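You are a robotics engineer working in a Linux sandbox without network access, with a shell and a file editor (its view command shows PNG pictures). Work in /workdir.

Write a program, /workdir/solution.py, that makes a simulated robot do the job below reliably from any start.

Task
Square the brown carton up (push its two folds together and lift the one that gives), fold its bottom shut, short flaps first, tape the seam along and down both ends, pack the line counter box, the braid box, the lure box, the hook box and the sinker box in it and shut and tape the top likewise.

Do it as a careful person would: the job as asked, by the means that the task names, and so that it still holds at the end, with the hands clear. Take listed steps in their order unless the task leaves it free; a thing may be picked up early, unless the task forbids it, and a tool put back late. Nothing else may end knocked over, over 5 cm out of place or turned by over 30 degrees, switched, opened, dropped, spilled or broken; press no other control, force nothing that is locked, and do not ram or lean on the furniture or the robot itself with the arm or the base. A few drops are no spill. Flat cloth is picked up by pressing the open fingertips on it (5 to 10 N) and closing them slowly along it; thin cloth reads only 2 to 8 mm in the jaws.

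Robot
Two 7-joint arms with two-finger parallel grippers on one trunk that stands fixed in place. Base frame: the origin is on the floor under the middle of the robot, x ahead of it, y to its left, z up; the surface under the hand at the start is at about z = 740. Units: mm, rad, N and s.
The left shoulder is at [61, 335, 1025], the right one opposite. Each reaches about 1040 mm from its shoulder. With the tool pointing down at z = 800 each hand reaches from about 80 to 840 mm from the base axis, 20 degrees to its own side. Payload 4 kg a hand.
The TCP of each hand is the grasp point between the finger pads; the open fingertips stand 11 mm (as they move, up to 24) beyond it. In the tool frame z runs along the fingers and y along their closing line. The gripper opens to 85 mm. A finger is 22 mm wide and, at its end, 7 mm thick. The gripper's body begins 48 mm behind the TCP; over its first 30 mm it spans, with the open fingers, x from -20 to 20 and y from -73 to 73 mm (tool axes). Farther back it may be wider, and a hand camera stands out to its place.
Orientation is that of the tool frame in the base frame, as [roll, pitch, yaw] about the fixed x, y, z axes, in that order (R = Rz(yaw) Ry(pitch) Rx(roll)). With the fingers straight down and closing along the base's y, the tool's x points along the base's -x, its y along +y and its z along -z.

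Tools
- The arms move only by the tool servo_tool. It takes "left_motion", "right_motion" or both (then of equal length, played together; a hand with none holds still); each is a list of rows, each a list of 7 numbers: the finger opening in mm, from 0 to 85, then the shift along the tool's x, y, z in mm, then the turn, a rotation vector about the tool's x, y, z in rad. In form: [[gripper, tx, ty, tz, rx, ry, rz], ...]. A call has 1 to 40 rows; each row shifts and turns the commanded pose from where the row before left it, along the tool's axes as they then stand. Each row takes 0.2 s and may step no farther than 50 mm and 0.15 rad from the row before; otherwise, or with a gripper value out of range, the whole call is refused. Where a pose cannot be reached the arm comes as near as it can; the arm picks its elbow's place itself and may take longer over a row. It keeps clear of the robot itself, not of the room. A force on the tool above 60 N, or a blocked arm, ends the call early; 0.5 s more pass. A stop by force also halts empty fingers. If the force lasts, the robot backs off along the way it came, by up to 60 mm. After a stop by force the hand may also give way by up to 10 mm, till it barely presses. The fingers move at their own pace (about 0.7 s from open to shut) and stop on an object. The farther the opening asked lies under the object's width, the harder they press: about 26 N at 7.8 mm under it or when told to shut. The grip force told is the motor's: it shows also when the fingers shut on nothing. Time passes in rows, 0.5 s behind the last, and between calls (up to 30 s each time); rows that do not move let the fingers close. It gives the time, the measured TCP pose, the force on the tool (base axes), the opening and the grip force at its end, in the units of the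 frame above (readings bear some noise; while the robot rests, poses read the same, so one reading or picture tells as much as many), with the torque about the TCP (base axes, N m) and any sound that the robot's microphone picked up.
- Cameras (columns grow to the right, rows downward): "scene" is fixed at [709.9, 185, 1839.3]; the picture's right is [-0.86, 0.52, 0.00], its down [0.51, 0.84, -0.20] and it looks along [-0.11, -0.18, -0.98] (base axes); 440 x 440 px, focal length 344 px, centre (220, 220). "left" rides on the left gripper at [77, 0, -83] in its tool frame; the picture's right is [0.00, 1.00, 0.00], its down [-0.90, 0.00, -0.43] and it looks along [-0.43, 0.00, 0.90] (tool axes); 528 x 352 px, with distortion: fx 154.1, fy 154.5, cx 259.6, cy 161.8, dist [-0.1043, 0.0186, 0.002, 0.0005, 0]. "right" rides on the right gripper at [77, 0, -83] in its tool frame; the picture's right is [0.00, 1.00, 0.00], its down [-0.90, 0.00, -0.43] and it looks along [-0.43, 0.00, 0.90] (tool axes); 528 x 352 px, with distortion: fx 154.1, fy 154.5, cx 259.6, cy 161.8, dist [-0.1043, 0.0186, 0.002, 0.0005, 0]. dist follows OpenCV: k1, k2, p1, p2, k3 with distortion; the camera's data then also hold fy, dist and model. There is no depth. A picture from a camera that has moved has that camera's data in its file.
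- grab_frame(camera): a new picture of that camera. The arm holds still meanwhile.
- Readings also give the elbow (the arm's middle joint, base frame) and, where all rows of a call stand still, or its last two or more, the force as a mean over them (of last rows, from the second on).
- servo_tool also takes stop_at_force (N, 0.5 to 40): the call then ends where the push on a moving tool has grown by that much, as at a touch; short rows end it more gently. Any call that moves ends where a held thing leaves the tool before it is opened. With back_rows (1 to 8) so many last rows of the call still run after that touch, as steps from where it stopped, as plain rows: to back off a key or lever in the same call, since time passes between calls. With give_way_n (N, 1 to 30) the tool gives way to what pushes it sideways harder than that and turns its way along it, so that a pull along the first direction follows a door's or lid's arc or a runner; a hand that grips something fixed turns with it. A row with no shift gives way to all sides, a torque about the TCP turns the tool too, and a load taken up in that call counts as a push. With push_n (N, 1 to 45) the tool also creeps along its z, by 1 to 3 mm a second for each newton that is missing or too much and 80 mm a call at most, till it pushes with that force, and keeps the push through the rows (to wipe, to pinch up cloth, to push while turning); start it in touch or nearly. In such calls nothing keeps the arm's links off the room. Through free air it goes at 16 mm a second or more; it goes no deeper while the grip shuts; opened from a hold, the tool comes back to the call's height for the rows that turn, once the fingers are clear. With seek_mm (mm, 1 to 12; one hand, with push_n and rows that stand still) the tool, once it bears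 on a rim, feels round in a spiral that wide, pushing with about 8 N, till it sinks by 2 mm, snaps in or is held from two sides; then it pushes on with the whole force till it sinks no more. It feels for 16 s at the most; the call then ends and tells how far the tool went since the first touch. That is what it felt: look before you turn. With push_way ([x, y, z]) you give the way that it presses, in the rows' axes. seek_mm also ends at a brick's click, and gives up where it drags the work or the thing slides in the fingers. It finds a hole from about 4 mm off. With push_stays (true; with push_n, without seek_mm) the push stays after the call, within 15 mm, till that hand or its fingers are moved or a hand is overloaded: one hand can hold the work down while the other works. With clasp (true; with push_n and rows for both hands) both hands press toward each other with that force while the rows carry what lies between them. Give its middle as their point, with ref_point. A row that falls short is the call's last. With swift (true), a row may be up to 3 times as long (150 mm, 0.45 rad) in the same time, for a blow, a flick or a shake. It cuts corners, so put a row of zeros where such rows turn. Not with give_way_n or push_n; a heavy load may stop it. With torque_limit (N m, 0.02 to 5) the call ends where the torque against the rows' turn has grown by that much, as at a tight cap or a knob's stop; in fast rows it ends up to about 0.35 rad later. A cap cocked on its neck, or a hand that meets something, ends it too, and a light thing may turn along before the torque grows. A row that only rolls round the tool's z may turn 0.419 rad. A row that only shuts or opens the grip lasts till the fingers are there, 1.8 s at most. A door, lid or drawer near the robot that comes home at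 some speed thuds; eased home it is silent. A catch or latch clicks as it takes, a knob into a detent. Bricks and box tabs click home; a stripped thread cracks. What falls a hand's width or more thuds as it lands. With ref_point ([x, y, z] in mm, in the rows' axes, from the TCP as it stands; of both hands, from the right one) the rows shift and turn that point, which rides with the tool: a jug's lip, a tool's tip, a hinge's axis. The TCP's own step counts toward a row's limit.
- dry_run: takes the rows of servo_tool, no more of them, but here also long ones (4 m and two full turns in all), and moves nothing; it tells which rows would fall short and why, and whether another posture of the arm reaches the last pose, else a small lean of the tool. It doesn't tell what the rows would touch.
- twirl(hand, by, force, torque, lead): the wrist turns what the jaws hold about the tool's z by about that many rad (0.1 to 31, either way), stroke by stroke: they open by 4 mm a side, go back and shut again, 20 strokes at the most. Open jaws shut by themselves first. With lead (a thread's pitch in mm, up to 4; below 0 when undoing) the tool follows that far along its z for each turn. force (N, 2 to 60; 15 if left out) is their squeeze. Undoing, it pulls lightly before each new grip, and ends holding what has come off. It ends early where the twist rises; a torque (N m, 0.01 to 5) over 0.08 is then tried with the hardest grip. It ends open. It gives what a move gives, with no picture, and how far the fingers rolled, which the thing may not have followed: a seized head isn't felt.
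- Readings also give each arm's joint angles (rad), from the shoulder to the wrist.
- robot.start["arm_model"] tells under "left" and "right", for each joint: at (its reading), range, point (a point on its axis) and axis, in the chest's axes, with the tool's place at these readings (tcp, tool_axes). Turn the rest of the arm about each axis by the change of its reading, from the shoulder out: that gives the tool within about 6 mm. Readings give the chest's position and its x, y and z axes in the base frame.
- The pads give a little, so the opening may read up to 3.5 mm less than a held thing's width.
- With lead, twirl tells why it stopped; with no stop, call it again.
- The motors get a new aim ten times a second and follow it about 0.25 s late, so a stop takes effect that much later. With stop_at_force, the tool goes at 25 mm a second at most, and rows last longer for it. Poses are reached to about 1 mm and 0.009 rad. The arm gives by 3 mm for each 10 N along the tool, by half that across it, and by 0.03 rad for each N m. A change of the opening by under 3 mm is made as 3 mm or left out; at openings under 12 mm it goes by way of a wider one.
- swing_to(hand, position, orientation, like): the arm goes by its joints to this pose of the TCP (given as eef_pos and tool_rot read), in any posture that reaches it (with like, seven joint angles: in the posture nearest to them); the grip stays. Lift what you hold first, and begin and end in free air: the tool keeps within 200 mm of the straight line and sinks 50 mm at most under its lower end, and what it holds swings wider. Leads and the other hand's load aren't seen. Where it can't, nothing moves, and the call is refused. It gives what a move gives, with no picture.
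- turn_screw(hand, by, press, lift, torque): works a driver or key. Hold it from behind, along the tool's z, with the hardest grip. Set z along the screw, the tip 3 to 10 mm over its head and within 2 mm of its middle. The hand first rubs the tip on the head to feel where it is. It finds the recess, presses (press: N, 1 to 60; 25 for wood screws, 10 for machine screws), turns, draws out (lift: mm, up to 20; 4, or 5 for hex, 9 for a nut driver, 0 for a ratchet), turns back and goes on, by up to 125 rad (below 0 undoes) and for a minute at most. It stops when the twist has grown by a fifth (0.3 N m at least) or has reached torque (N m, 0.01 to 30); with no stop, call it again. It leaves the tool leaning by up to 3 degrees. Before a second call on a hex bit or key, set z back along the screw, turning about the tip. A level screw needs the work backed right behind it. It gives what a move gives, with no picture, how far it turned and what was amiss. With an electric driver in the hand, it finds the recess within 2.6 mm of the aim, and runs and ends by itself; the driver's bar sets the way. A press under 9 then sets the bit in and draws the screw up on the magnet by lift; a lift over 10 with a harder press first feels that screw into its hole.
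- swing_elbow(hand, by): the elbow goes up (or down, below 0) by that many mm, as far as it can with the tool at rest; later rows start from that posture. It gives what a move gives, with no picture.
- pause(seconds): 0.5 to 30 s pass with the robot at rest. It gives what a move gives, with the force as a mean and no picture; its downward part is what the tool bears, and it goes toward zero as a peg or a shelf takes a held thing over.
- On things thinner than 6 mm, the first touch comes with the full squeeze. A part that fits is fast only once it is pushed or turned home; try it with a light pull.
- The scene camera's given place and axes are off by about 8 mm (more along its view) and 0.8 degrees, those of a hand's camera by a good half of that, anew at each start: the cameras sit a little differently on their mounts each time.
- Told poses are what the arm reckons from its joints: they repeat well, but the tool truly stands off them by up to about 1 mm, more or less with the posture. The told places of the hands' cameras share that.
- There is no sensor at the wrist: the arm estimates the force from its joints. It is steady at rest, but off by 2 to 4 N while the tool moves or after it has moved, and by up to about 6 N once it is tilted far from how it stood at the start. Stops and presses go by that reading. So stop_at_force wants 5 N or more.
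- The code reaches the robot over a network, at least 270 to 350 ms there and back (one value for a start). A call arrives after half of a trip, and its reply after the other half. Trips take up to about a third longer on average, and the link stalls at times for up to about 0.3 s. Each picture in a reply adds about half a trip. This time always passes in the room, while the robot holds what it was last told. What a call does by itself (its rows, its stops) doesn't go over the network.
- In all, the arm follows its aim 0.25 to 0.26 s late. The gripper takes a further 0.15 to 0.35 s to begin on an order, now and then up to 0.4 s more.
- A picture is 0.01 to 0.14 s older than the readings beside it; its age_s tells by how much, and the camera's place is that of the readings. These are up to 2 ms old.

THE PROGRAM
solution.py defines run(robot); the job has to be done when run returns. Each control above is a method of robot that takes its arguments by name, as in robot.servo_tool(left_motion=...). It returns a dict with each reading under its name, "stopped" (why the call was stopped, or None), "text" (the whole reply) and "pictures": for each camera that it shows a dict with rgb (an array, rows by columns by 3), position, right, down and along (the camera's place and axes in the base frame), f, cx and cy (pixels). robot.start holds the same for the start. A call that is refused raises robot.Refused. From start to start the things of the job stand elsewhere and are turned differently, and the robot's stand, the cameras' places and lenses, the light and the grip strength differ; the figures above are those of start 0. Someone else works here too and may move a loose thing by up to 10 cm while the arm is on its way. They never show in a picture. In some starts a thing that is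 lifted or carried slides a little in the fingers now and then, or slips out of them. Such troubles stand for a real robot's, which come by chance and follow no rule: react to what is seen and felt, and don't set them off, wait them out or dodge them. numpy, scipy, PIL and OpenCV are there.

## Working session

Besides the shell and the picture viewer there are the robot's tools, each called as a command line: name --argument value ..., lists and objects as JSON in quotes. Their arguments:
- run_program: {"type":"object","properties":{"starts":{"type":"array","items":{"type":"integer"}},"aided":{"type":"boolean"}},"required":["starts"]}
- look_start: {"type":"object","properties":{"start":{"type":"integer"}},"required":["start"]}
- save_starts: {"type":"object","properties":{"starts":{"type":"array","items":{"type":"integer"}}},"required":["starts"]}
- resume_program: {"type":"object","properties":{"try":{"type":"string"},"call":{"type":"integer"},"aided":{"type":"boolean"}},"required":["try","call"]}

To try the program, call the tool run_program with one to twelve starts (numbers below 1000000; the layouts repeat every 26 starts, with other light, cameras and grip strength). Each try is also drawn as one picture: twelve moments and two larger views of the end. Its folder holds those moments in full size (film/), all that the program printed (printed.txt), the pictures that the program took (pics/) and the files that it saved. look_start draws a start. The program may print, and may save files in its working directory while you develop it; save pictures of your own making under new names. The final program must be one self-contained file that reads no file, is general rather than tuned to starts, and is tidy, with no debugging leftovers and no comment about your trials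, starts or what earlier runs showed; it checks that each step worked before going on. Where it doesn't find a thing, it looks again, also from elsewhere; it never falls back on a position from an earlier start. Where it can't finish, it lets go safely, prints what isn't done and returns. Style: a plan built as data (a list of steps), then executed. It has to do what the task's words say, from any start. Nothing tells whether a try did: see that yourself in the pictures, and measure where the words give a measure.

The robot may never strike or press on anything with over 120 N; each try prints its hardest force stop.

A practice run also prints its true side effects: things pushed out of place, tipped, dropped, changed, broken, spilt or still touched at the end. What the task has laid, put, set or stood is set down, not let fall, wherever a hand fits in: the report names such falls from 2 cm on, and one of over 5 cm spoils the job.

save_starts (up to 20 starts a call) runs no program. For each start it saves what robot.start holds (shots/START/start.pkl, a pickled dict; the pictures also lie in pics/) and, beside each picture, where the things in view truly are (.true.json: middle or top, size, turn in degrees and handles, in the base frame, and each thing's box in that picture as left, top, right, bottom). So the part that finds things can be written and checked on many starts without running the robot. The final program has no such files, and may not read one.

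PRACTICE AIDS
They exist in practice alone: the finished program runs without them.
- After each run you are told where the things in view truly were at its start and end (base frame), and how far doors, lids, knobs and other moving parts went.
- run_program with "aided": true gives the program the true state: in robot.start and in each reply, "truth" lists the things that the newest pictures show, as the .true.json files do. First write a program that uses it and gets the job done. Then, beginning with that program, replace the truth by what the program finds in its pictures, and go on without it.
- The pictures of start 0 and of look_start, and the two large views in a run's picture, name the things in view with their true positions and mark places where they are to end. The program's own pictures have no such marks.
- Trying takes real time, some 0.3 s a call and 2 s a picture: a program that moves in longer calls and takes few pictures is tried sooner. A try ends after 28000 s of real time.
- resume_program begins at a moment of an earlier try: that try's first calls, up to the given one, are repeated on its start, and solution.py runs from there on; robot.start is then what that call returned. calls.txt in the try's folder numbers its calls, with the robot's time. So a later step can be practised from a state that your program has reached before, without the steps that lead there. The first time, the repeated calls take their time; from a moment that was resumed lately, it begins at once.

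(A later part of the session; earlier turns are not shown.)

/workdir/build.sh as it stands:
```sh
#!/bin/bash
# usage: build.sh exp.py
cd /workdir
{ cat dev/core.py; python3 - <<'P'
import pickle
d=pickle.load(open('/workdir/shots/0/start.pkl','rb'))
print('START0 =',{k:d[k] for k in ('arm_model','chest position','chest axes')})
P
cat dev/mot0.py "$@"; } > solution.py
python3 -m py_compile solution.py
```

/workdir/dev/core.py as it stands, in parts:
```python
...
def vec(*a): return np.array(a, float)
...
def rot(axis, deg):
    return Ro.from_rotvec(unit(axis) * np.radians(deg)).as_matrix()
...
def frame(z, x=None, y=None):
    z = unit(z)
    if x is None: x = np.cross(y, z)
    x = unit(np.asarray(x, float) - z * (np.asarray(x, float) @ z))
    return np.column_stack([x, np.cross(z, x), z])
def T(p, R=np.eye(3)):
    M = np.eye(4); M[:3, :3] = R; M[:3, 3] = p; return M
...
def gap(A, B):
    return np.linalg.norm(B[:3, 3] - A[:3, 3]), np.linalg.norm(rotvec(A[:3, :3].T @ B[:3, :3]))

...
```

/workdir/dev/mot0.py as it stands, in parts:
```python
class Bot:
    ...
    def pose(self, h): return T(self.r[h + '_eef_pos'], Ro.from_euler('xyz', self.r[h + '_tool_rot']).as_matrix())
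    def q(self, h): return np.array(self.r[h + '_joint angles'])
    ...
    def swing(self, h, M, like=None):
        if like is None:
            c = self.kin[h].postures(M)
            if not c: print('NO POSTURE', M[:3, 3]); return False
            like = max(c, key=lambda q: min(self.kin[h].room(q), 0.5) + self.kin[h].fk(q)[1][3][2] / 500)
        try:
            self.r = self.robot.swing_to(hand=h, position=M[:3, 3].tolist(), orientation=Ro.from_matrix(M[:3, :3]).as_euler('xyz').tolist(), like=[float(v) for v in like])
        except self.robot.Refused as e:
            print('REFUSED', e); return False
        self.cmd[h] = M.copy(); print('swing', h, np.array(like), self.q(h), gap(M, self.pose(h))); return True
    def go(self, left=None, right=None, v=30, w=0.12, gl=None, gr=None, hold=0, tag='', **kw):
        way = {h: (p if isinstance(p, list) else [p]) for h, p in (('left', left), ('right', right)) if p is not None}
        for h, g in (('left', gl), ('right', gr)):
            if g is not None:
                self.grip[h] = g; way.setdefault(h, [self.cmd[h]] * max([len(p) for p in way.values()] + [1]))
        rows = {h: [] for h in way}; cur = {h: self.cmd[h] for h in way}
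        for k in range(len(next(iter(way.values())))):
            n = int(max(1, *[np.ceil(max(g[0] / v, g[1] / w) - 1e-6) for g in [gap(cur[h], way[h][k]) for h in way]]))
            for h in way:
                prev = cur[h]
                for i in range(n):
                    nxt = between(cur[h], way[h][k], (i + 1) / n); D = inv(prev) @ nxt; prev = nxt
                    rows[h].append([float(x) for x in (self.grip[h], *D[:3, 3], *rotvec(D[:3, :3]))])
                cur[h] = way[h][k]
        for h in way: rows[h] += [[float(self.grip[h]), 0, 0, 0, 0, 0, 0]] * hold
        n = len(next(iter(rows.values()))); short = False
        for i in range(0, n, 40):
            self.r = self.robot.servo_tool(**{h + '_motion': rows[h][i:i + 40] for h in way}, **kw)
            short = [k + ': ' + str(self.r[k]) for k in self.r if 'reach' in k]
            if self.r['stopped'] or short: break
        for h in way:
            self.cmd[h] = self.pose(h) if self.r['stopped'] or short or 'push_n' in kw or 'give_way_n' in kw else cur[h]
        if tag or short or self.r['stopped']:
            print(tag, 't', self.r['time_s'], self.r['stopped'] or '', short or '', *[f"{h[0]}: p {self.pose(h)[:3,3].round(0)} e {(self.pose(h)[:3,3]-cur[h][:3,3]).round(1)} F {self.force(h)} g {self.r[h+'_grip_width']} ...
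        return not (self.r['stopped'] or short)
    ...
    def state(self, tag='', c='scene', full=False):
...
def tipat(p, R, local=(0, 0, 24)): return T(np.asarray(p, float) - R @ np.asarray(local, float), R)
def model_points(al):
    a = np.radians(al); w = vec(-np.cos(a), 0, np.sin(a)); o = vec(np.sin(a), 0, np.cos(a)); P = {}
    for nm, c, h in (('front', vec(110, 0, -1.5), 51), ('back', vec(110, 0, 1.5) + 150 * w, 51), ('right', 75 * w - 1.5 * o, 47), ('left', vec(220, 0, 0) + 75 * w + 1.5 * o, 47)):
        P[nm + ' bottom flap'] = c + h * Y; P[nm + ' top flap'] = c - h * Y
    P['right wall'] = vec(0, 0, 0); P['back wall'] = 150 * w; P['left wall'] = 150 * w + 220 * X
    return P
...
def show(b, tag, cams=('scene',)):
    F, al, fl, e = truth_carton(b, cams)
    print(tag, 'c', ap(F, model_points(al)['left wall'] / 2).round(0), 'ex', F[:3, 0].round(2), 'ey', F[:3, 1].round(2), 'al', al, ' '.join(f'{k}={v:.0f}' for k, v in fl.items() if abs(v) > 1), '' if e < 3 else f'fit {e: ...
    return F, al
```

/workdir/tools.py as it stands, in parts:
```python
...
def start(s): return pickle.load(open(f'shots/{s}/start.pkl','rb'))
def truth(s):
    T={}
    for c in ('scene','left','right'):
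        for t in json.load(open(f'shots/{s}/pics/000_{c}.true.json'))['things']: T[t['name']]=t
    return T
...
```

View /workdir/runs/011_start4/film.png

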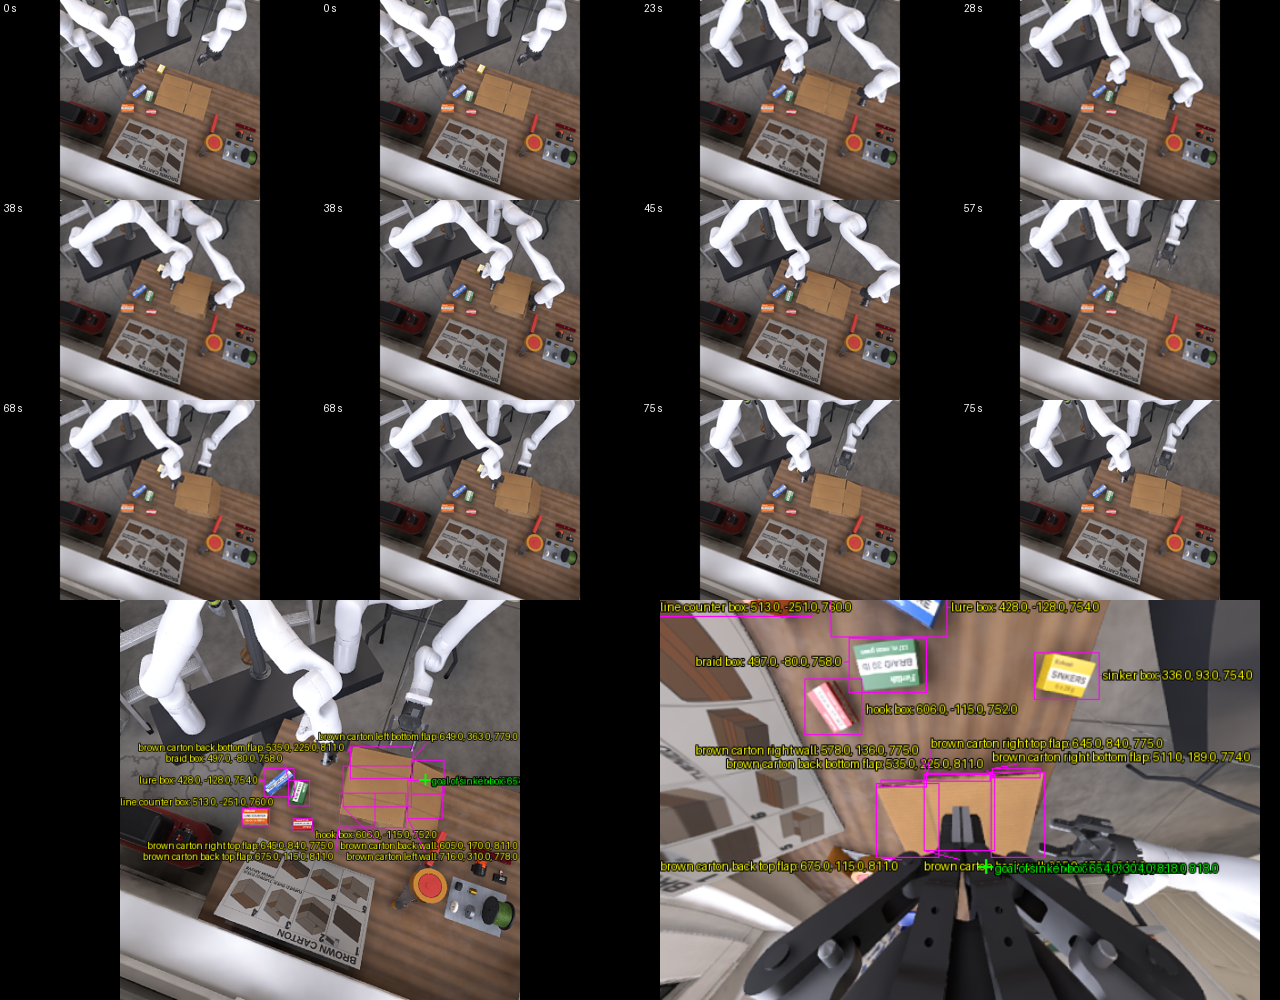

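View /workdir/v/leaf.png

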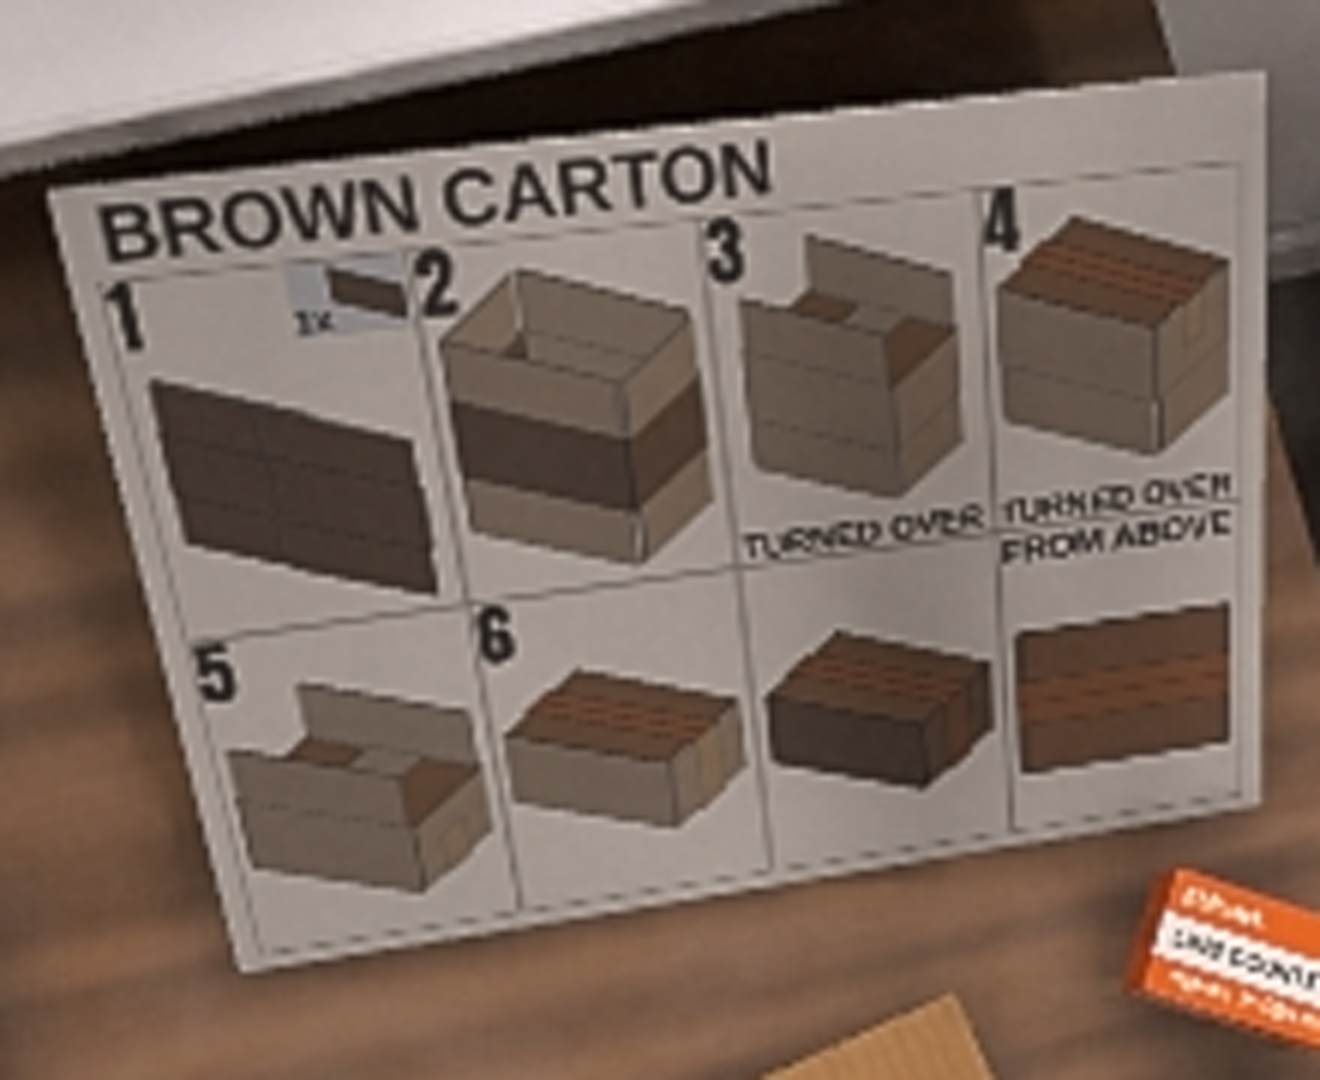

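```bash
cd /workdir && cat dev/e3.py | head -40; python3 - <<'P'
import re
s=open('dev/mot0.py').read()
s=s.replace("vec(110, 0, -1.5)","vec(110, 0, -2)").replace("vec(110, 0, 1.5)","vec(110, 0, 2)").replace("- 1.5 * o","- 2 * o").replace("+ 1.5 * o","+ 2 * o")
s=s.replace("print('swing', h, np.array(like), self.q(h), gap(M, self.pose(h))); return True","return True")
s=s.replace("if self.r['stopped'] or short: break\n","if self.r['stopped'] or short: break\n")
s+='''
def tip(g): return 24 - 57 * (1 - np.sqrt(1 - (g / 114 - 0.11) ** 2))
def sd(a): return np.sin(np.radians(a))
def cd(a): return np.cos(np.radians(a))
'''
open('dev/mot0.py','w').write(s)
P
cat > dev/e8.py <<'E'
def run(robot):
    b=Bot(robot)
    F,al=show(b,'start'); C=F@T((-150,0,-4))
    def near(x,z,lean=0,y=0): return C@tipat((x,y,z),rot(Y,-lean)@frame(-Z,x=-X),(-11,0,20))
    def far(x,z,lean=0): return C@tipat((x,0,z),rot(Y,lean)@frame(-Z,x=X),(-11,0,20))
    def fr(s): print(s,*[f"{h[0]} F {(C[:3,:3].T@b.r[h+'_force']).round(0)}" for h in ('left','right')],end=' ')
    b.go(gl=50,gr=50,hold=2)
    b.swing('left',far(385,150)); b.swing('right',near(-8,150))
    b.go(right=[near(180,60),near(180,16)]); b.go(right=near(180,5),v=4,hold=2); fr('press')
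    b.go(right=near(165,5),v=3,hold=2); fr('drag'); b.go(right=near(190,5),v=3,hold=2); fr('drag2')
    b.go(right=near(185,60))
    F,al=show(b,'start'); C=F@T((-150,0,-4))
    b.go(right=near(-8,60))
    b.go(left=far(378,3),right=near(-6,3))
    b.go(left=far(366,3),right=near(10,3),v=4)
    b.go(left=far(366,23),right=near(12,23),v=4)
    b.go(left=far(354,23),right=near(24,23),v=2,hold=2); fr('pop'); show(b,'pop')
    A=[25,35,45,55,65,75]
    b.go(left=[far(372,6)]*6,right=[near(148-150*cd(a),150*sd(a)-4) for a in A],v=8,hold=2); fr('75'); show(b,'75')
    b.go(right=[near(148-150*cd(a),150*sd(a)-4) for a in (60,45,30,15)],v=12)
    b.go(right=near(-10,150))
    F,al=show(b,'rest'); C=F@T((-150,0,-4))
    g,ph=55,25
    R=frame((sd(ph),0,-cd(ph)),x=-Y)
    sgn=np.sign(R[0,1])
    def cage(a,depth=0,back=0):
        z=8+150*sd(a)-g*sd(ph)-depth
        x=150-4/sd(a)-(z-4)/np.tan(np.radians(a)) if a>90-ph else 147-150*cd(a)+(4+150*sd(a)-z)*np.tan(np.radians(ph))
        return C@tipat((x-back,0,z),R,(0,-sgn*g/2,tip(g)))
    b.go(gr=g,right=cage(al,-60,15)); b.go(right=cage(al,-3,10),left=far(374,6))
    b.go(right=[cage(a,-2) for a in np.linspace(al,65,6)]+[cage(74,2)],v=8,hold=2); fr('c74'); show(b,'')
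    b.go(right=[cage(76,6)],v=3,hold=2); fr('c76'); show(b,'')
    b.go(left=[far(380,6),far(440,20),far(460,200)],hold=2); fr('off'); show(b,'')
    b.go(right=[cage(83,6),cage(90,5)],v=6,hold=2); fr('c90'); show(b,'')
    b.go(right=[cage(100,4),cage(110,2),cage(120,1)],v=6,hold=2); fr('c120'); show(b,'')
    b.go(right=[cage(a,-4) for a in (110,100,90,80,70)],v=10); F,al=show(b,'rest')
    for top in (132,142):
        C=F@T((-150,0,-4))
        b.go(right=[cage(al,-10,5),cage(al,4)]+[cage(a,4 if a<100 else 1) for a in np.linspace(al,top,7)],v=8,hold=2); fr(f'c{top}'); show(b,'')
        b.go(right=[cage(a,-4) for a in np.linspace(top,80,6)],v=10); F,al=show(b,'rest')
    b.go(right=cage(80,-80))
    b.state('end',full=True)
E
./build.sh dev/e8.py
```

```text
def run(robot):
    b=Bot(robot)
    g=vec(937,182,769); a=np.radians(-47); u=vec(np.cos(a),np.sin(a),0); n=np.cross(Z,u)
    G=T(g,np.column_stack([u,n,Z]))
    phi=np.radians(45)
    H=T((-55,-16,-1),frame((np.sin(phi),0,-np.cos(phi)),x=Z))  # tool in gun frame
    M=G@H
    b.swing('left',shifted(M@T((0,0,-100)),(0,0,60)))
    b.go(left=M@T((0,0,-60)),gl=60)
    b.go(left=M,v=15,hold=2)
    b.go(gl=0,hold=5,tag='shut')
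    b.go(left=shifted(M,(-30,0,100)),v=15,tag='lift')
    def work(p,d,th):
        d=unit(d); th=np.radians(th); uu=-d*np.cos(th)-Z*np.sin(th); nn=-d*np.sin(th)+Z*np.cos(th)
        return T(p,np.column_stack([uu,nn,np.cross(uu,nn)]))@T((-140,45.5,0))@H
    b.go(left=shifted(M,(-150,50,220)),tag='up')
    d=unit((-1,1,0)); p=vec(660,70,790)
    b.go(left=work(p,d,45),tag='work',hold=3)
    b.swing('right',T((500,-60,880),frame((1,1,-0.7),x=Z)))
    def rep(s):
        print(s,'roller',ap(b.pose('left')@inv(H),(140,-45.5,0)).round(1),'F',b.r.get('left_mean force'),'M',b.r['left_moment'],'g',b.r['left_grip_width'],[l for l in b.r['text'].split('\n') if not l.startswith(('left','right','chest','time'))])
    rep('free')
    for z in (770,766,764,762,760,758):
        p[2]=z; b.go(left=work(p,d,45),v=8,hold=3); rep(z)
    b.pic('right')
    for k in range(6):
        p+=20*d; b.go(left=work(p,d,45),v=8,hold=3); rep('drag')
    b.pic('right'); b.pic('scene')
    for k in range(3):
        p+=20*Z+10*d; b.go(left=work(p,d,45),v=8,hold=3); rep('up')
    b.pic('right'); b.pic('left')
```

run_program --starts '[4,3]' --aided true

```text
start 4: the program ran to its end; ended at 102 s after 45 calls; force stops 0; side effects: pc carton right is still touched; pc carton left is still touched; picture: runs/012_start4/film.png
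truly, at the start (base frame, mm): line counter box middle [513.0, -251.0, 760.0], turned 64.0 degrees; brown carton inside top [619.0, 230.0, 818.0], turned -135.0 degrees; braid box middle [497.0, -80.0, 758.0], turned -42.0 degrees; lure box middle [428.0, -128.0, 754.0], turned 106.0 degrees; hook box middle [606.0, -115.0, 752.0], turned -115.0 degrees; sinker box middle [336.0, 93.0, 754.0], turned 129.0 degrees; brown carton left bottom flap middle [615.0, 283.0, 748.0], turned to 0.0 degrees (shut 90.0, open 0.0); brown carton front bottom flap middle [588.0, 261.0, 742.0], turned to 0.0 degrees (shut 90.0, open 0.0); brown carton back bottom flap middle [482.0, 155.0, 751.0], turned to 0.0 degrees (shut 90.0, open 0.0); brown carton left wall middle [675.0, 223.0, 748.0], turned to 2.0 degrees (shut 90.0, open 0.0); brown carton back wall middle [545.0, 92.0, 751.0], turned to 178.0 degrees (shut 90.0, open 0.0); brown carton left top flap middle [735.0, 163.0, 748.0], turned to 0.0 degrees (shut 90.0, open 0.0); brown carton front top flap middle [713.0, 135.0, 742.0], turned to 0.0 degrees (shut 90.0, open 0.0); brown carton back top flap middle [607.0, 29.0, 751.0], turned to 0.0 degrees (shut 90.0, open 0.0)
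truly, at the end (base frame, mm): line counter box middle [513.0, -251.0, 760.0], turned 64.0 degrees; brown carton inside top [649.0, 321.0, 846.0], turned -122.0 degrees; braid box middle [497.0, -80.0, 758.0], turned -42.0 degrees; lure box middle [428.0, -128.0, 754.0], turned 106.0 degrees; hook box middle [606.0, -115.0, 752.0], turned -115.0 degrees; sinker box middle [336.0, 93.0, 754.0], turned 129.0 degrees; brown carton left wall middle [725.0, 359.0, 817.0], turned to 62.6 degrees (shut 90.0, open 0.0); brown carton right wall middle [612.0, 176.0, 878.0], turned to 62.6 degrees (shut 90.0, open 0.0); brown carton left top flap middle [797.0, 314.0, 817.0], turned to 0.8 degrees (shut 90.0, open 0.0); brown carton back wall middle [661.0, 256.0, 923.0], turned to 117.4 degrees (shut 90.0, open 0.0); brown carton left bottom flap middle [653.0, 404.0, 817.0], turned to -0.0 degrees (shut 90.0, open 0.0); brown carton right top flap middle [684.0, 131.0, 878.0], turned to -0.0 degrees (shut 90.0, open 0.0); brown carton right bottom flap middle [540.0, 221.0, 878.0], turned to -0.0 degrees (shut 90.0, open 0.0); brown carton back top flap middle [737.0, 209.0, 923.0], turned to -0.0 degrees (shut 90.0, open 0.0); brown carton back bottom flap middle [586.0, 303.0, 923.0], turned to -0.0 degrees (shut 90.0, open 0.0); brown carton front top flap middle [751.0, 233.0, 773.0], turned to 1.3 degrees (shut 90.0, open 0.0)
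truly, parts that move: brown carton left bottom flap turns from 90 (shut) to 0 (open) degrees: 0 at the start, 0 to 0 on the way, -0 at the end; brown carton front bottom flap turns from 90 (shut) to 0 (open) degrees: 0 at the start, 0 to 0.2 on the way, 0.2 at the end; brown carton back bottom flap turns from 90 (shut) to 0 (open) degrees: 0 at the start, 0 to 0 on the way, -0 at the end; brown carton left wall turns from 90 (shut) to 0 (open) degrees: 2 at the start, 2 to 85.7 on the way, 62.6 at the end; brown carton back wall turns from 90 (shut) to 0 (open) degrees: 178 at the start, 94.3 to 178 on the way, 117.4 at the end; brown carton left top flap turns from 90 (shut) to 0 (open) degrees: 0 at the start, 0 to 2.1 on the way, 0.8 at the end; brown carton front top flap turns from 90 (shut) to 0 (open) degrees: 0 at the start, 0 to 2 on the way, 1.3 at the end; brown carton back top flap turns from 90 (shut) to 0 (open) degrees: 0 at the start, 0 to 0 on the way, -0 at the end
6.] e [31.5 32.6  7.2] F [-0.8 -3.1 -1.5] g 55.7 
rest c [675. 221. 823.] ex [ 0.71  0.69 -0.14] ey [-0.7   0.71  0.  ] al 50.5 lt=2 
 t 90.0 stopped in row 21 (right hand): the arm was blocked; the commanded pose is now the measured one  r: p [615. 157. 931.] e [-88.6 -91.3  50.1] F [-12.  -15.1   5. ] g 56.8 
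c132 l F [14. -1.  1.] r F [-20.  -2.   2.]  c [676. 242. 832.] ex [ 0.64  0.76 -0.14] ey [-0.76  0.64  0.01] al 70.3 lt=1 
 t 92.7  ['right hand out of reach, approached as far as the arm can: row 4 (row 4: joint 4 at its end (1 is at the shoulder); short by 8.0 mm and 0.0 rad)'] r: p [619. 173. 918.] e [-14.8  -7.6 -19.1] F [-21.6 -21.2   7.3] g 68.3 
rest c [674. 248. 827.] ex [ 0.62  0.78 -0.08] ey [-0.78  0.62  0.01] al 76.7 lt=1 
 t 95.8 stopped in row 4 (right hand): the held thing left the tool; the commanded pose is now the measured one  r: p [613. 162. 920.] e [-68.7 -95.3  64.4] F [-6.5 -7.8  0. ] g 57.1 
c142 l F [ 6. -2.  1.] r F [-10.   0.  -1.]  c [676. 250. 825.] ex [ 0.61  0.79 -0.06] ey [-0.79  0.61  0.01] al 73.3 lt=2 
 t 99.3 stopped in row 11 (right hand): the arm was blocked; the commanded pose is now the measured one ['right hand out of reach, approached as far as the arm can: row 11 (row 11: joint 4 at its end (1 is at the shoulder); short by 8.0 mm and 0.0 rad)'] r: p [631. 183. 901.] e [ 16.7  10.4 -23.1] F [-11.9 -16.    3.5] g 70.3 
rest c [671. 271. 820.] ex [ 0.49  0.87 -0.  ] ey [-0.87  0.49  0.04] al 84.4 ft=2 lt=1 
 t 101.2 stopped in row 3 (right hand): the held thing left the tool; the commanded pose is now the measured one  r: p [618. 179. 962.] e [  7.1  12.8 -39.5] F [-0.2 -1.5 -2.6] g 55.7 
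end bbf=-0 btf=-0 bw=117 fbf=0 ftf=1 lbf=-0 ltf=1 lw=63 rtf=-0 in [649.0, 321.0, 846.0] -122.0
    back bottom flap [586.0, 302.0, 923.0] [618.0, 282.0, 923.0] [-0.51, -0.82, 0.28]
    back top flap [736.0, 209.0, 923.0] [704.0, 229.0, 923.0] [0.51, 0.82, -0.28]
    back wall [661.0, 256.0, 923.0] [605.0, 165.0, 952.0] [-0.85, 0.53, 0.0]
    front bottom flap [600.0, 326.0, 772.0] [633.0, 306.0, 772.0] [0.51, 0.82, -0.28]
    front top flap [751.0, 233.0, 773.0] [719.0, 253.0, 772.0] [-0.51, -0.82, 0.28]
    left bottom flap [653.0, 404.0, 817.0] [686.0, 383.0, 817.0] [-0.1, -0.17, 0.98]
    left top flap [797.0, 313.0, 817.0] [765.0, 334.0, 817.0] [0.1, 0.17, -0.98]
    left wall [725.0, 359.0, 817.0] [717.0, 345.0, 891.0] [-0.85, 0.53, 0.0]
    right top flap [684.0, 131.0, 878.0] [651.0, 151.0, 878.0] [-0.1, -0.17, 0.98]

start 3: the program ran to its end; ended at 83 s after 46 calls; force stops 0; side effects: none; picture: runs/012_start3/film.png
truly, at the start (base frame, mm): line counter box middle [485.0, -221.0, 760.0], turned -37.0 degrees; brown carton inside top [535.0, 264.0, 818.0], turned -135.0 degrees; braid box middle [423.0, -109.0, 758.0], turned -115.0 degrees; lure box middle [678.0, -30.0, 754.0], turned -95.0 degrees; hook box middle [344.0, -64.0, 752.0], turned -113.0 degrees; sinker box middle [293.0, 20.0, 754.0], turned -136.0 degrees; brown carton left bottom flap middle [532.0, 317.0, 748.0], turned to 0.0 degrees (shut 90.0, open 0.0); brown carton front bottom flap middle [504.0, 295.0, 742.0], turned to 0.0 degrees (shut 90.0, open 0.0); brown carton left wall middle [592.0, 257.0, 748.0], turned to 2.0 degrees (shut 90.0, open 0.0); brown carton back top flap middle [523.0, 63.0, 751.0], turned to 0.0 degrees (shut 90.0, open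 0.0); brown carton back wall middle [460.0, 126.0, 751.0], turned to 178.0 degrees (shut 90.0, open 0.0); brown carton left top flap middle [651.0, 196.0, 748.0], turned to 0.0 degrees (shut 90.0, open 0.0); brown carton back bottom flap middle [398.0, 189.0, 751.0], turned to 0.0 degrees (shut 90.0, open 0.0); brown carton front top flap middle [629.0, 169.0, 742.0], turned to 0.0 degrees (shut 90.0, open 0.0)
truly, at the end (base frame, mm): line counter box middle [485.0, -221.0, 760.0], turned -37.0 degrees; brown carton inside top [542.0, 271.0, 818.0], turned -135.0 degrees; braid box middle [423.0, -109.0, 758.0], turned -115.0 degrees; lure box middle [678.0, -30.0, 754.0], turned -95.0 degrees; hook box middle [344.0, -64.0, 752.0], turned -113.0 degrees; sinker box middle [293.0, 20.0, 754.0], turned -136.0 degrees; brown carton back wall middle [477.0, 144.0, 810.0], turned to 154.7 degrees (shut 90.0, open 0.0); brown carton right wall middle [447.0, 113.0, 774.0], turned to 25.3 degrees (shut 90.0, open 0.0); brown carton back top flap middle [540.0, 81.0, 810.0], turned to 0.0 degrees (shut 90.0, open 0.0); brown carton right top flap middle [507.0, 53.0, 774.0], turned to -0.0 degrees (shut 90.0, open 0.0); brown carton back bottom flap middle [415.0, 207.0, 810.0], turned to 0.0 degrees (shut 90.0, open 0.0); brown carton left wall middle [604.0, 270.0, 778.0], turned to 25.3 degrees (shut 90.0, open 0.0); brown carton left top flap middle [664.0, 209.0, 778.0], turned to -0.0 degrees (shut 90.0, open 0.0); brown carton left bottom flap middle [544.0, 330.0, 778.0], turned to -0.0 degrees (shut 90.0, open 0.0); brown carton front top flap middle [636.0, 176.0, 742.0], turned to 0.1 degrees (shut 90.0, open 0.0); brown carton front bottom flap middle [511.0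, 302.0, 742.0], turned to 0.1 degrees (shut 90.0, open 0.0)
truly, parts that move: brown carton left bottom flap turns from 90 (shut) to 0 (open) degrees: 0 at the start, 0 to 0 on the way, -0 at the end; brown carton front bottom flap turns from 90 (shut) to 0 (open) degrees: 0 at the start, 0 to 0.1 on the way, 0.1 at the end; brown carton left wall turns from 90 (shut) to 0 (open) degrees: 2 at the start, 2 to 72.7 on the way, 25.3 at the end; brown carton back top flap turns from 90 (shut) to 0 (open) degrees: 0 at the start, 0 to 0 on the way, 0 at the end; brown carton back wall turns from 90 (shut) to 0 (open) degrees: 178 at the start, 107.3 to 178 on the way, 154.7 at the end; brown carton left top flap turns from 90 (shut) to 0 (open) degrees: 0 at the start, 0 to 0 on the way, -0 at the end; brown carton back bottom flap turns from 90 (shut) to 0 (open) degrees: 0 at the start, 0 to 0 on the way, 0 at the end; brown carton front top flap turns from 90 (shut) to 0 (open) degrees: 0 at the start, 0 to 0.1 on the way, 0.1 at the end
[525. 191. 776.] ex [0.71 0.7  0.  ] ey [-0.7   0.71 -0.  ] al 25.30000000000001  
 t 76.2  ['right hand out of reach, approached as far as the arm can: row 1 (row 1: joint 7 at its end (1 is at the shoulder); short by 5.0 mm and 0.035 rad)'] r: p [441.  66. 889.] e [-120.4 -161.8   24.5] F [ 1.2  0.2 -1.4] g 55.1 
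c132 l F [-1. -2.  2.] r F [ 1. -1. -1.]  c [525. 191. 776.] ex [0.71 0.7  0.  ] ey [-0.7   0.71 -0.  ] al 25.30000000000001  
 t 77.8  ['right hand out of reach, approached as far as the arm can: row 1 (row 1: joint 7 at its end (1 is at the shoulder); short by 9.0 mm and 0.017 rad)'] r: p [442.  66. 889.] e [-46.1 -87.5 -16.9] F [ 0.7  0.1 -1.5] g 55.1 
rest c [525. 191. 776.] ex [0.71 0.7  0.  ] ey [-0.7   0.71 -0.  ] al 25.30000000000001  
 t 79.5  ['right hand out of reach, approached as far as the arm can: row 1 (row 1: joint 7 at its end (1 is at the shoulder); short by 5.0 mm and 0.035 rad)'] r: p [440.  68. 887.] e [-128.2 -166.1   40.9] F [ 1.  -1.8 -0.3] g 55.1 
c142 l F [-1. -2.  2.] r F [-1. -2. -0.]  c [525. 191. 776.] ex [0.71 0.7  0.  ] ey [-0.7   0.71 -0.  ] al 25.30000000000001  
 t 81.2  ['right hand out of reach, approached as far as the arm can: row 1 (row 1: joint 7 at its end (1 is at the shoulder); short by 9.0 mm and 0.017 rad)'] r: p [441.  68. 887.] e [-47.  -85.7 -19.2] F [-0.5 -1.8 -1. ] g 55.1 
rest c [525. 191. 776.] ex [0.71 0.7  0.  ] ey [-0.7   0.71 -0.  ] al 25.30000000000001  
 t 82.7  ['right hand out of reach, approached as far as the arm can: row 1 (row 1: joint 7 at its end (1 is at the shoulder); short by 25.0 mm and 0.07 rad)'] r: p [440.  69. 888.] e [-37.8 -75.9 -94.5] F [ 0.6 -0.8 -0.7] g 55.1 
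end bbf=0 btf=0 bw=155 fbf=0 ftf=0 lbf=-0 ltf=-0 lw=25 rtf=-0 in [542.0, 271.0, 818.0] -135.0
    back bottom flap [415.0, 207.0, 810.0] [442.0, 180.0, 810.0] [-0.71, -0.7, 0.0]
    back top flap [540.0, 81.0, 810.0] [513.0, 108.0, 810.0] [0.71, 0.7, 0.0]
    back wall [477.0, 144.0, 810.0] [399.0, 66.0, 808.0] [-0.7, 0.71, 0.0]
    front bottom flap [511.0, 302.0, 742.0] [538.0, 275.0, 742.0] [0.71, 0.7, 0.0]
    front top flap [636.0, 176.0, 742.0] [609.0, 203.0, 742.0] [-0.71, -0.7, 0.0]
    left bottom flap [544.0, 330.0, 778.0] [571.0, 303.0, 778.0] [-0.64, -0.64, 0.43]
    left top flap [664.0, 209.0, 778.0] [637.0, 236.0, 778.0] [0.64, 0.64, -0.43]
    left wall [604.0, 270.0, 778.0] [555.0, 221.0, 808.0] [-0.7, 0.71, 0.0]
    right top flap [507.0, 53.0, 774.0] [480.0, 80.0, 774.0] [-0.64, -0.64, 0.43]
```

```bash
cd /workdir && cut -c1-230 runs/012_start4/printed.txt | head -22; echo; cut -c1-230 runs/012_start3/printed.txt | head -12; python3 - <<'P'
import pickle
d=pickle.load(open('/workdir/shots/0/start.pkl','rb'))
print(d['arm_model']['right']['range'], d['arm_model']['left']['range'])
P
```

```text
start c [597. 145. 746.] ex [ 0.71  0.71 -0.  ] ey [-0.71  0.71 -0.  ] al 2.0  
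press l F [1. 0. 2.] r F [-3.  1. 11.] drag l F [1. 0. 2.] r F [ 4. -1.  8.] drag2 l F [1. 0. 2.] r F [-7.  1.  9.] start c [604. 152. 746.] ex [ 0.71  0.71 -0.  ] ey [-0.71  0.71 -0.  ] al 2.0  
pop l F [27. -0.  3.] r F [-26.   2.   1.] pop c [607. 158. 766.] ex [0.69 0.71 0.12] ey [-0.72  0.7   0.  ] al 13.8  
75 l F [14. -1.  1.] r F [-17.   3.   2.] 75 c [640. 191. 816.] ex [ 0.7   0.71 -0.  ] ey [-0.71  0.7   0.  ] al 73.9  
rest c [610. 157. 776.] ex [0.71 0.71 0.  ] ey [-0.71  0.71  0.  ] al 25.6  
c74 l F [8. 0. 1.] r F [-10.   1.   1.]  c [641. 190. 816.] ex [ 0.7   0.71 -0.02] ey [-0.71  0.7   0.  ] al 67.5  
c76 l F [12. -2. -1.] r F [-17.   1.   3.]  c [643. 193. 815.] ex [ 0.7   0.71 -0.01] ey [-0.71  0.7  -0.  ] al 69.1  
 t 74.1 stopped in row 4 (right hand): the held thing left the tool; the commanded pose is now the measured one  l: p [785. 332. 777.] e [ -22.   -21.3 -183.5] F [-0.1  0.7  2.1] g 50.4 
off l F [0. 1. 2.] r F [-3.  1. -1.]  c [661. 208. 814.] ex [ 0.71  0.7  -0.11] ey [-0.7   0.71 -0.  ] al 46.3  
c90 l F [ 4. -0.  3.] r F [-4. -1.  0.]  c [676. 221. 819.] ex [ 0.72  0.69 -0.1 ] ey [-0.69  0.72 -0.  ] al 53.8 lt=2 
c120 l F [28. -2.  2.] r F [-32.   2.  16.]  c [685. 240. 814.] ex [ 0.69  0.72 -0.  ] ey [-0.72  0.69 -0.  ] al 70.6 lt=2 
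 t 84.5 stopped in row 10 (right hand): the held thing left the tool; the commanded pose is now the measured one  r: p [587. 136. 906.] e [31.5 32.6  7.2] F [-0.8 -3.1 -1.5] g 55.7 
rest c [675. 221. 823.] ex [ 0.71  0.69 -0.14] ey [-0.7   0.71  0.  ] al 50.5 lt=2 
 t 90.0 stopped in row 21 (right hand): the arm was blocked; the commanded pose is now the measured one  r: p [615. 157. 931.] e [-88.6 -91.3  50.1] F [-12.  -15.1   5. ] g 56.8 
c132 l F [14. -1.  1.] r F [-20.  -2.   2.]  c [676. 242. 832.] ex [ 0.64  0.76 -0.14] ey [-0.76  0.64  0.01] al 70.3 lt=1 
 t 92.7  ['right hand out of reach, approached as far as the arm can: row 4 (row 4: joint 4 at its end (1 is at the shoulder); short by 8.0 mm and 0.0 rad)'] r: p [619. 173. 918.] e [-14.8  -7.6 -19.1] F [-21.6 -21.2   7.3] g 68.3
rest c [674. 248. 827.] ex [ 0.62  0.78 -0.08] ey [-0.78  0.62  0.01] al 76.7 lt=1 
 t 95.8 stopped in row 4 (right hand): the held thing left the tool; the commanded pose is now the measured one  r: p [613. 162. 920.] e [-68.7 -95.3  64.4] F [-6.5 -7.8  0. ] g 57.1 
c142 l F [ 6. -2.  1.] r F [-10.   0.  -1.]  c [676. 250. 825.] ex [ 0.61  0.79 -0.06] ey [-0.79  0.61  0.01] al 73.3 lt=2 
 t 99.3 stopped in row 11 (right hand): the arm was blocked; the commanded pose is now the measured one ['right hand out of reach, approached as far as the arm can: row 11 (row 11: joint 4 at its end (1 is at the shoulder); short 
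rest c [671. 271. 820.] ex [ 0.49  0.87 -0.  ] ey [-0.87  0.49  0.04] al 84.4 ft=2 lt=1 
 t 101.2 stopped in row 3 (right hand): the held thing left the tool; the commanded pose is now the measured one  r: p [618. 179. 962.] e [  7.1  12.8 -39.5] F [-0.2 -1.5 -2.6] g 55.7 

start c [514. 179. 746.] ex [ 0.71  0.7  -0.  ] ey [-0.7   0.71  0.  ] al 2.0  
press l F [-1. -0.  1.] r F [-4.  0. 12.] drag l F [-1. -0.  1.] r F [5. 1. 9.] drag2 l F [-1. -1.  1.] r F [-5.  0. 11.]  t 22.7 stopped in row 2 (right hand): the held thing left the tool; the commanded pose is now the measured 
start c [520. 186. 746.] ex [ 0.71  0.7  -0.  ] ey [-0.7   0.71 -0.  ] al 2.0  
pop l F [25. -0.  0.] r F [-27.  -2.   2.] pop c [523. 191. 767.] ex [0.7  0.71 0.12] ey [-0.71  0.7  -0.01] al 14.4  
75 l F [13. -2.  1.] r F [-12.   0.   2.] 75 c [557. 225. 815.] ex [ 0.71  0.71 -0.  ] ey [-0.71  0.71  0.  ] al 72.7  
rest c [525. 191. 776.] ex [0.71 0.7  0.  ] ey [-0.7   0.71 -0.  ] al 25.3  
 t 51.3  ['right hand out of reach, approached as far as the arm can: row 12 (row 12: joint 7 at its end (1 is at the shoulder); short by 2.0 mm and 0.087 rad)'] r: p [382.  49. 885.] e [-2.9 -2.8  6.7] F [-0.5  0.  -0.8] g 55.1 
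 t 52.4  ['right hand out of reach, approached as far as the arm can: row 1 (row 1: joint 7 at its end (1 is at the shoulder); short by 23.0 mm and 0.105 rad)'] l: p [661. 325. 765.] e [-1.  -1.9 -0.7] F [-0.3 -1.4  0.1] g 50.3 r:
 t 53.4  ['right hand out of reach, approached as far as the arm can: row 1 (row 1: joint 7 at its end (1 is at the shoulder); short by 7.0 mm and 0.035 rad)'] r: p [383.  49. 882.] e [-95.8 -96.4 -14.9] F [-0.2  0.1 -1.9] g 55.1 
c74 l F [-1. -1.  0.] r F [-0.  0. -2.]  c [525. 191. 776.] ex [0.71 0.7  0.  ] ey [-0.7   0.71 -0.  ] al 25.3  
c76 l F [-2. -2.  1.] r F [ 0. -1. -2.]  c [525. 191. 776.] ex [0.71 0.7  0.  ] ey [-0.7   0.71 -0.  ] al 25.3  
off l F [ 0. -3.  1.] r F [-0. -1. -2.]  c [525. 191. 776.] ex [0.71 0.7  0.  ] ey [-0.7   0.71 -0.  ] al 25.30000000000001  
[[-3.05433, 3.05433], [-2.19911, 2.19911], [-3.05433, 3.05433], [0.03491, 2.53073], [-3.05433, 3.05433], [-2.04204, 2.04204], [-3.05433, 3.05433]] [[-3.05433, 3.05433], [-2.19911, 2.19911], [-3.05433, 3.05433], [0.03491, 2.53073], [-3.05433, 3.05433], [-2.04204, 2.04204], [-3.05433, 3.05433]]
```

```bash
cd /workdir && cut -c1-200 runs/009_start3/printed.txt | tail -22; python3 - <<'P'
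from tools import *
for s in range(26):
    t=truth(s); i=t['brown carton inside']; a=np.radians(i['yaw']+180); ex=np.array([np.cos(a),np.sin(a)]); ey=np.array([-ex[1],ex[0]])
    o=np.array(i['top'][:2])-260*ex-44*ey
    far=o+370*ex
    bx=[(np.array(v['centre'][:2])-o) for k,v in t.items() if k.endswith(' box')]
    print(s,'yaw',round(i['yaw']+180),'near',o.round(0),'far',far.round(0),'dL',round(np.linalg.norm(far-[60,332])),' '.join(f'({b@ex:.0f},{b@ey:.0f})' for b in bx))
P
```

```text
6 l [375.   3.] F [-0.5 -0.1] r [5. 3.] F [-1.8 -0.4] bw [5. 8.] 178 lw [225.   9.] 2
9 l [376.   4.] F [2.5 0.8] r [7. 2.] F [-5.3  0.2] bw [6. 8.] 178 lw [227.  10.] 2
12 l [378.   4.] F [6.5 0. ] r [9. 2.] F [-7.1 -0.2] bw [8. 8.] 178 lw [228.  10.] 2
15 l [380.   5.] F [7.3 0.5] r [10.  2.] F [-10.1   0.3] bw [10.  7.] 178 lw [230.  10.] 2
18 l [381.   5.] F [9.4 1.1] r [12.  1.] F [-12.6   0. ] bw [12.  7.] 178 lw [232.  10.] 2
22 l [384.   6.] F [13.3  0.6] r [14.  1.] F [-14.9   0. ] bw [15.  7.] 178 lw [235.  10.] 2
10 l [384.   6.] F [12.9 -0.8] r [15. 25.] F [-13.2  -0.7] bw [15. 30.] 178 lw [235.  20.] 2
20 l [386.   6.] F [15.3 -1.6] r [20. 47.] F [-17.5  -0.2] bw [20. 53.] 178 lw [238.  29.] 2
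30 l [390.   6.] F [21.4 -4.5] r [27. 69.] F [-21.2   2.2] bw [27. 75.] 178 lw [244.  38.] 2
45 l [400.   7.] F [30.6 -4.2] r [44. 99.] F [-33.5   6. ] bw [ 44. 105.] 178 lw [257.  51.] 2
 t 42.8 stopped in row 7 (right hand): the held thing left the tool; the commanded pose is now the measured one  l: p [661. 327. 764.] e [0.8 0.1 1.9] F [ 1.5 -2.9 -0.4] g 50.0 r: p [433. 100. 878.] e
60 l [375.  11.] F [-0.3  1.8] r [ 89. 123.] F [-2.  -1.1] bw [ 82. 156.] 122 lw [302. 142.] 58
75 l [376.  13.] F [2.6 3.6] r [122. 137.] F [-3.3 -0.7] bw [111. 183.] 115 lw [329. 156.] 65
90 l [374.  14.] F [5.4 6. ] r [158. 142.] F [-4.2  0.2] rw [161.  80.] 72 bw [161. 230.] 108 lw [372. 164.] 72
105 l [374.  14.] F [39.6  0.5] r [177. 136.] F [-41.2  11.7] rw [162.  78.] 91 bw [206. 221.] 89 lw [417. 161.] 91
 t 60.3 stopped in row 7 (right hand): the held thing left the tool; the commanded pose is now the measured one  r: p [486. 154. 881.] e [-2.9 -1.5 -0.7] F [-1.5 -2.2 -0.5] g 50.3 
back l [369.  15.] F [6.8 9.2] r [167. 129.] F [-5.6  0.5] rw [154.  69.] 92 bw [195. 213.] 88 lw [409. 161.] 92
back l [370.  15.] F [0.4 2.5] r [151. 131.] F [-1.9 -0.9] rw [155.  69.] 76 bw [156. 219.] 104 lw [370. 165.] 76
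back l [370.  15.] F [-0.1  3.2] r [131. 130.] F [ 1.3 -2.4] bw [107. 213.] 124 lw [319. 156.] 56
back l [370.  15.] F [-0.7  3.2] r [102. 130.] F [-0.2 -1.8] bw [ 83. 177.] 124 lw [300. 146.] 56
back l [370.  15.] F [-0.6  3.7] r [ 71. 130.] F [ 0.5 -1.7] bw [ 70. 138.] 124 lw [291. 130.] 56
wait l [370.  15.] F [-0.5  3.8] r [ 71. 130.] F [ 0.5 -1.8] bw [ 70. 138.] 124 lw [291. 130.] 56
0 yaw 29 near [525. 101.] far [849. 281.] dL 790 (-83,-304) (67,-191) (-153,-110) (-59,-36) (-123,15)
1 yaw 31 near [476. -11.] far [793. 180.] dL 749 (5,-236) (-57,-144) (-64,-53) (-114,-1) (-106,79)
2 yaw 15 near [448. -19.] far [806.  77.] dL 788 (96,-234) (-42,-182) (-123,-68) (176,-204) (-54,2)
3 yaw 45 near [382.  49.] far [644. 311.] dL 584 (-118,-264) (-83,-141) (153,-265) (-107,-53) (-84,43)
4 yaw 45 near [466.  15.] far [728. 277.] dL 670 (-155,-221) (-45,-89) (-128,-74) (7,-191) (-37,147)
5 yaw 63 near [529.   8.] far [697. 338.] dL 637 (-172,-45) (-67,-127) (-88,34) (-97,112) (-67,211)
6 yaw 40 near [479. 154.] far [763. 392.] dL 705 (-112,-317) (-94,-156) (14,-297) (-129,-65) (-156,22)
7 yaw 45 near [537. -56.] far [799. 206.] dL 750 (-120,-201) (-47,-95) (3,-206) (-89,6) (-123,130)
8 yaw 68 near [561. -24.] far [700. 320.] dL 640 (-165,-54) (-110,60) (53,186) (-76,253) (-40,-90)
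9 yaw 39 near [403.  45.] far [690. 278.] dL 632 (-70,-296) (149,-210) (-98,-97) (-88,-20) (-93,-182)
10 yaw 45 near [537.  15.] far [799. 277.] dL 741 (-58,-113) (-2,-220) (-96,-10) (-96,57) (-176,118)
11 yaw 40 near [538. -31.] far [822. 207.] dL 772 (-108,-257) (9,-202) (-61,-93) (-108,-10) (-70,69)
12 yaw 30 near [505. -64.] far [825. 121.] dL 794 (71,-204) (-39,-224) (-79,-34) (162,-192) (-53,79)
13 yaw 61 near [ 549. -121.] far [729. 203.] dL 681 (-107,-160) (91,-185) (-70,103) (-7,191) (-66,-35)
14 yaw 43 near [509.  -5.] far [779. 247.] dL 724 (-119,-195) (49,-200) (-138,82) (19,159) (-138,-96)
15 yaw 45 near [537. -56.] far [799. 206.] dL 750 (-31,-194) (-96,-88) (-96,-10) (-96,57) (-120,122)
16 yaw 48 near [528. -11.] far [775. 264.] dL 718 (-166,-271) (-117,-146) (31,-280) (-117,-41) (-108,42)
17 yaw 64 near [552.  -7.] far [714. 326.] dL 654 (-63,-151) (-133,-23) (-104,133) (-46,43) (14,181)
18 yaw 51 near [542.  47.] far [774. 335.] dL 714 (-17,-186) (-83,43) (-193,21) (-185,137) (-142,-109)
19 yaw 45 near [537. -56.] far [799. 206.] dL 750 (-140,-205) (-135,-82) (-96,-10) (-96,57) (-65,150)
20 yaw 52 near [506. -55.] far [733. 237.] dL 680 (-112,-92) (-74,-3) (-72,78) (-119,158) (-33,202)
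21 yaw 56 near [597. -12.] far [804. 295.] dL 745 (-105,-209) (-154,-18) (-153,120) (-61,-112) (-78,95)
22 yaw 28 near [478.  75.] far [805. 249.] dL 749 (-4,-261) (-111,-175) (-79,-71) (-108,-17) (-74,80)
23 yaw 54 near [439.  22.] far [656. 321.] dL 596 (-147,-207) (-141,-94) (-40,-82) (-110,42) (-35,106)
24 yaw 36 near [496. -84.] far [795. 133.] dL 761 (-28,-277) (152,-201) (-49,-137) (-85,-31) (-110,61)
25 yaw 51 near [592.  65.] far [824. 353.] dL 765 (-113,-142) (-86,7) (-200,6) (-179,139) (-98,136)
```

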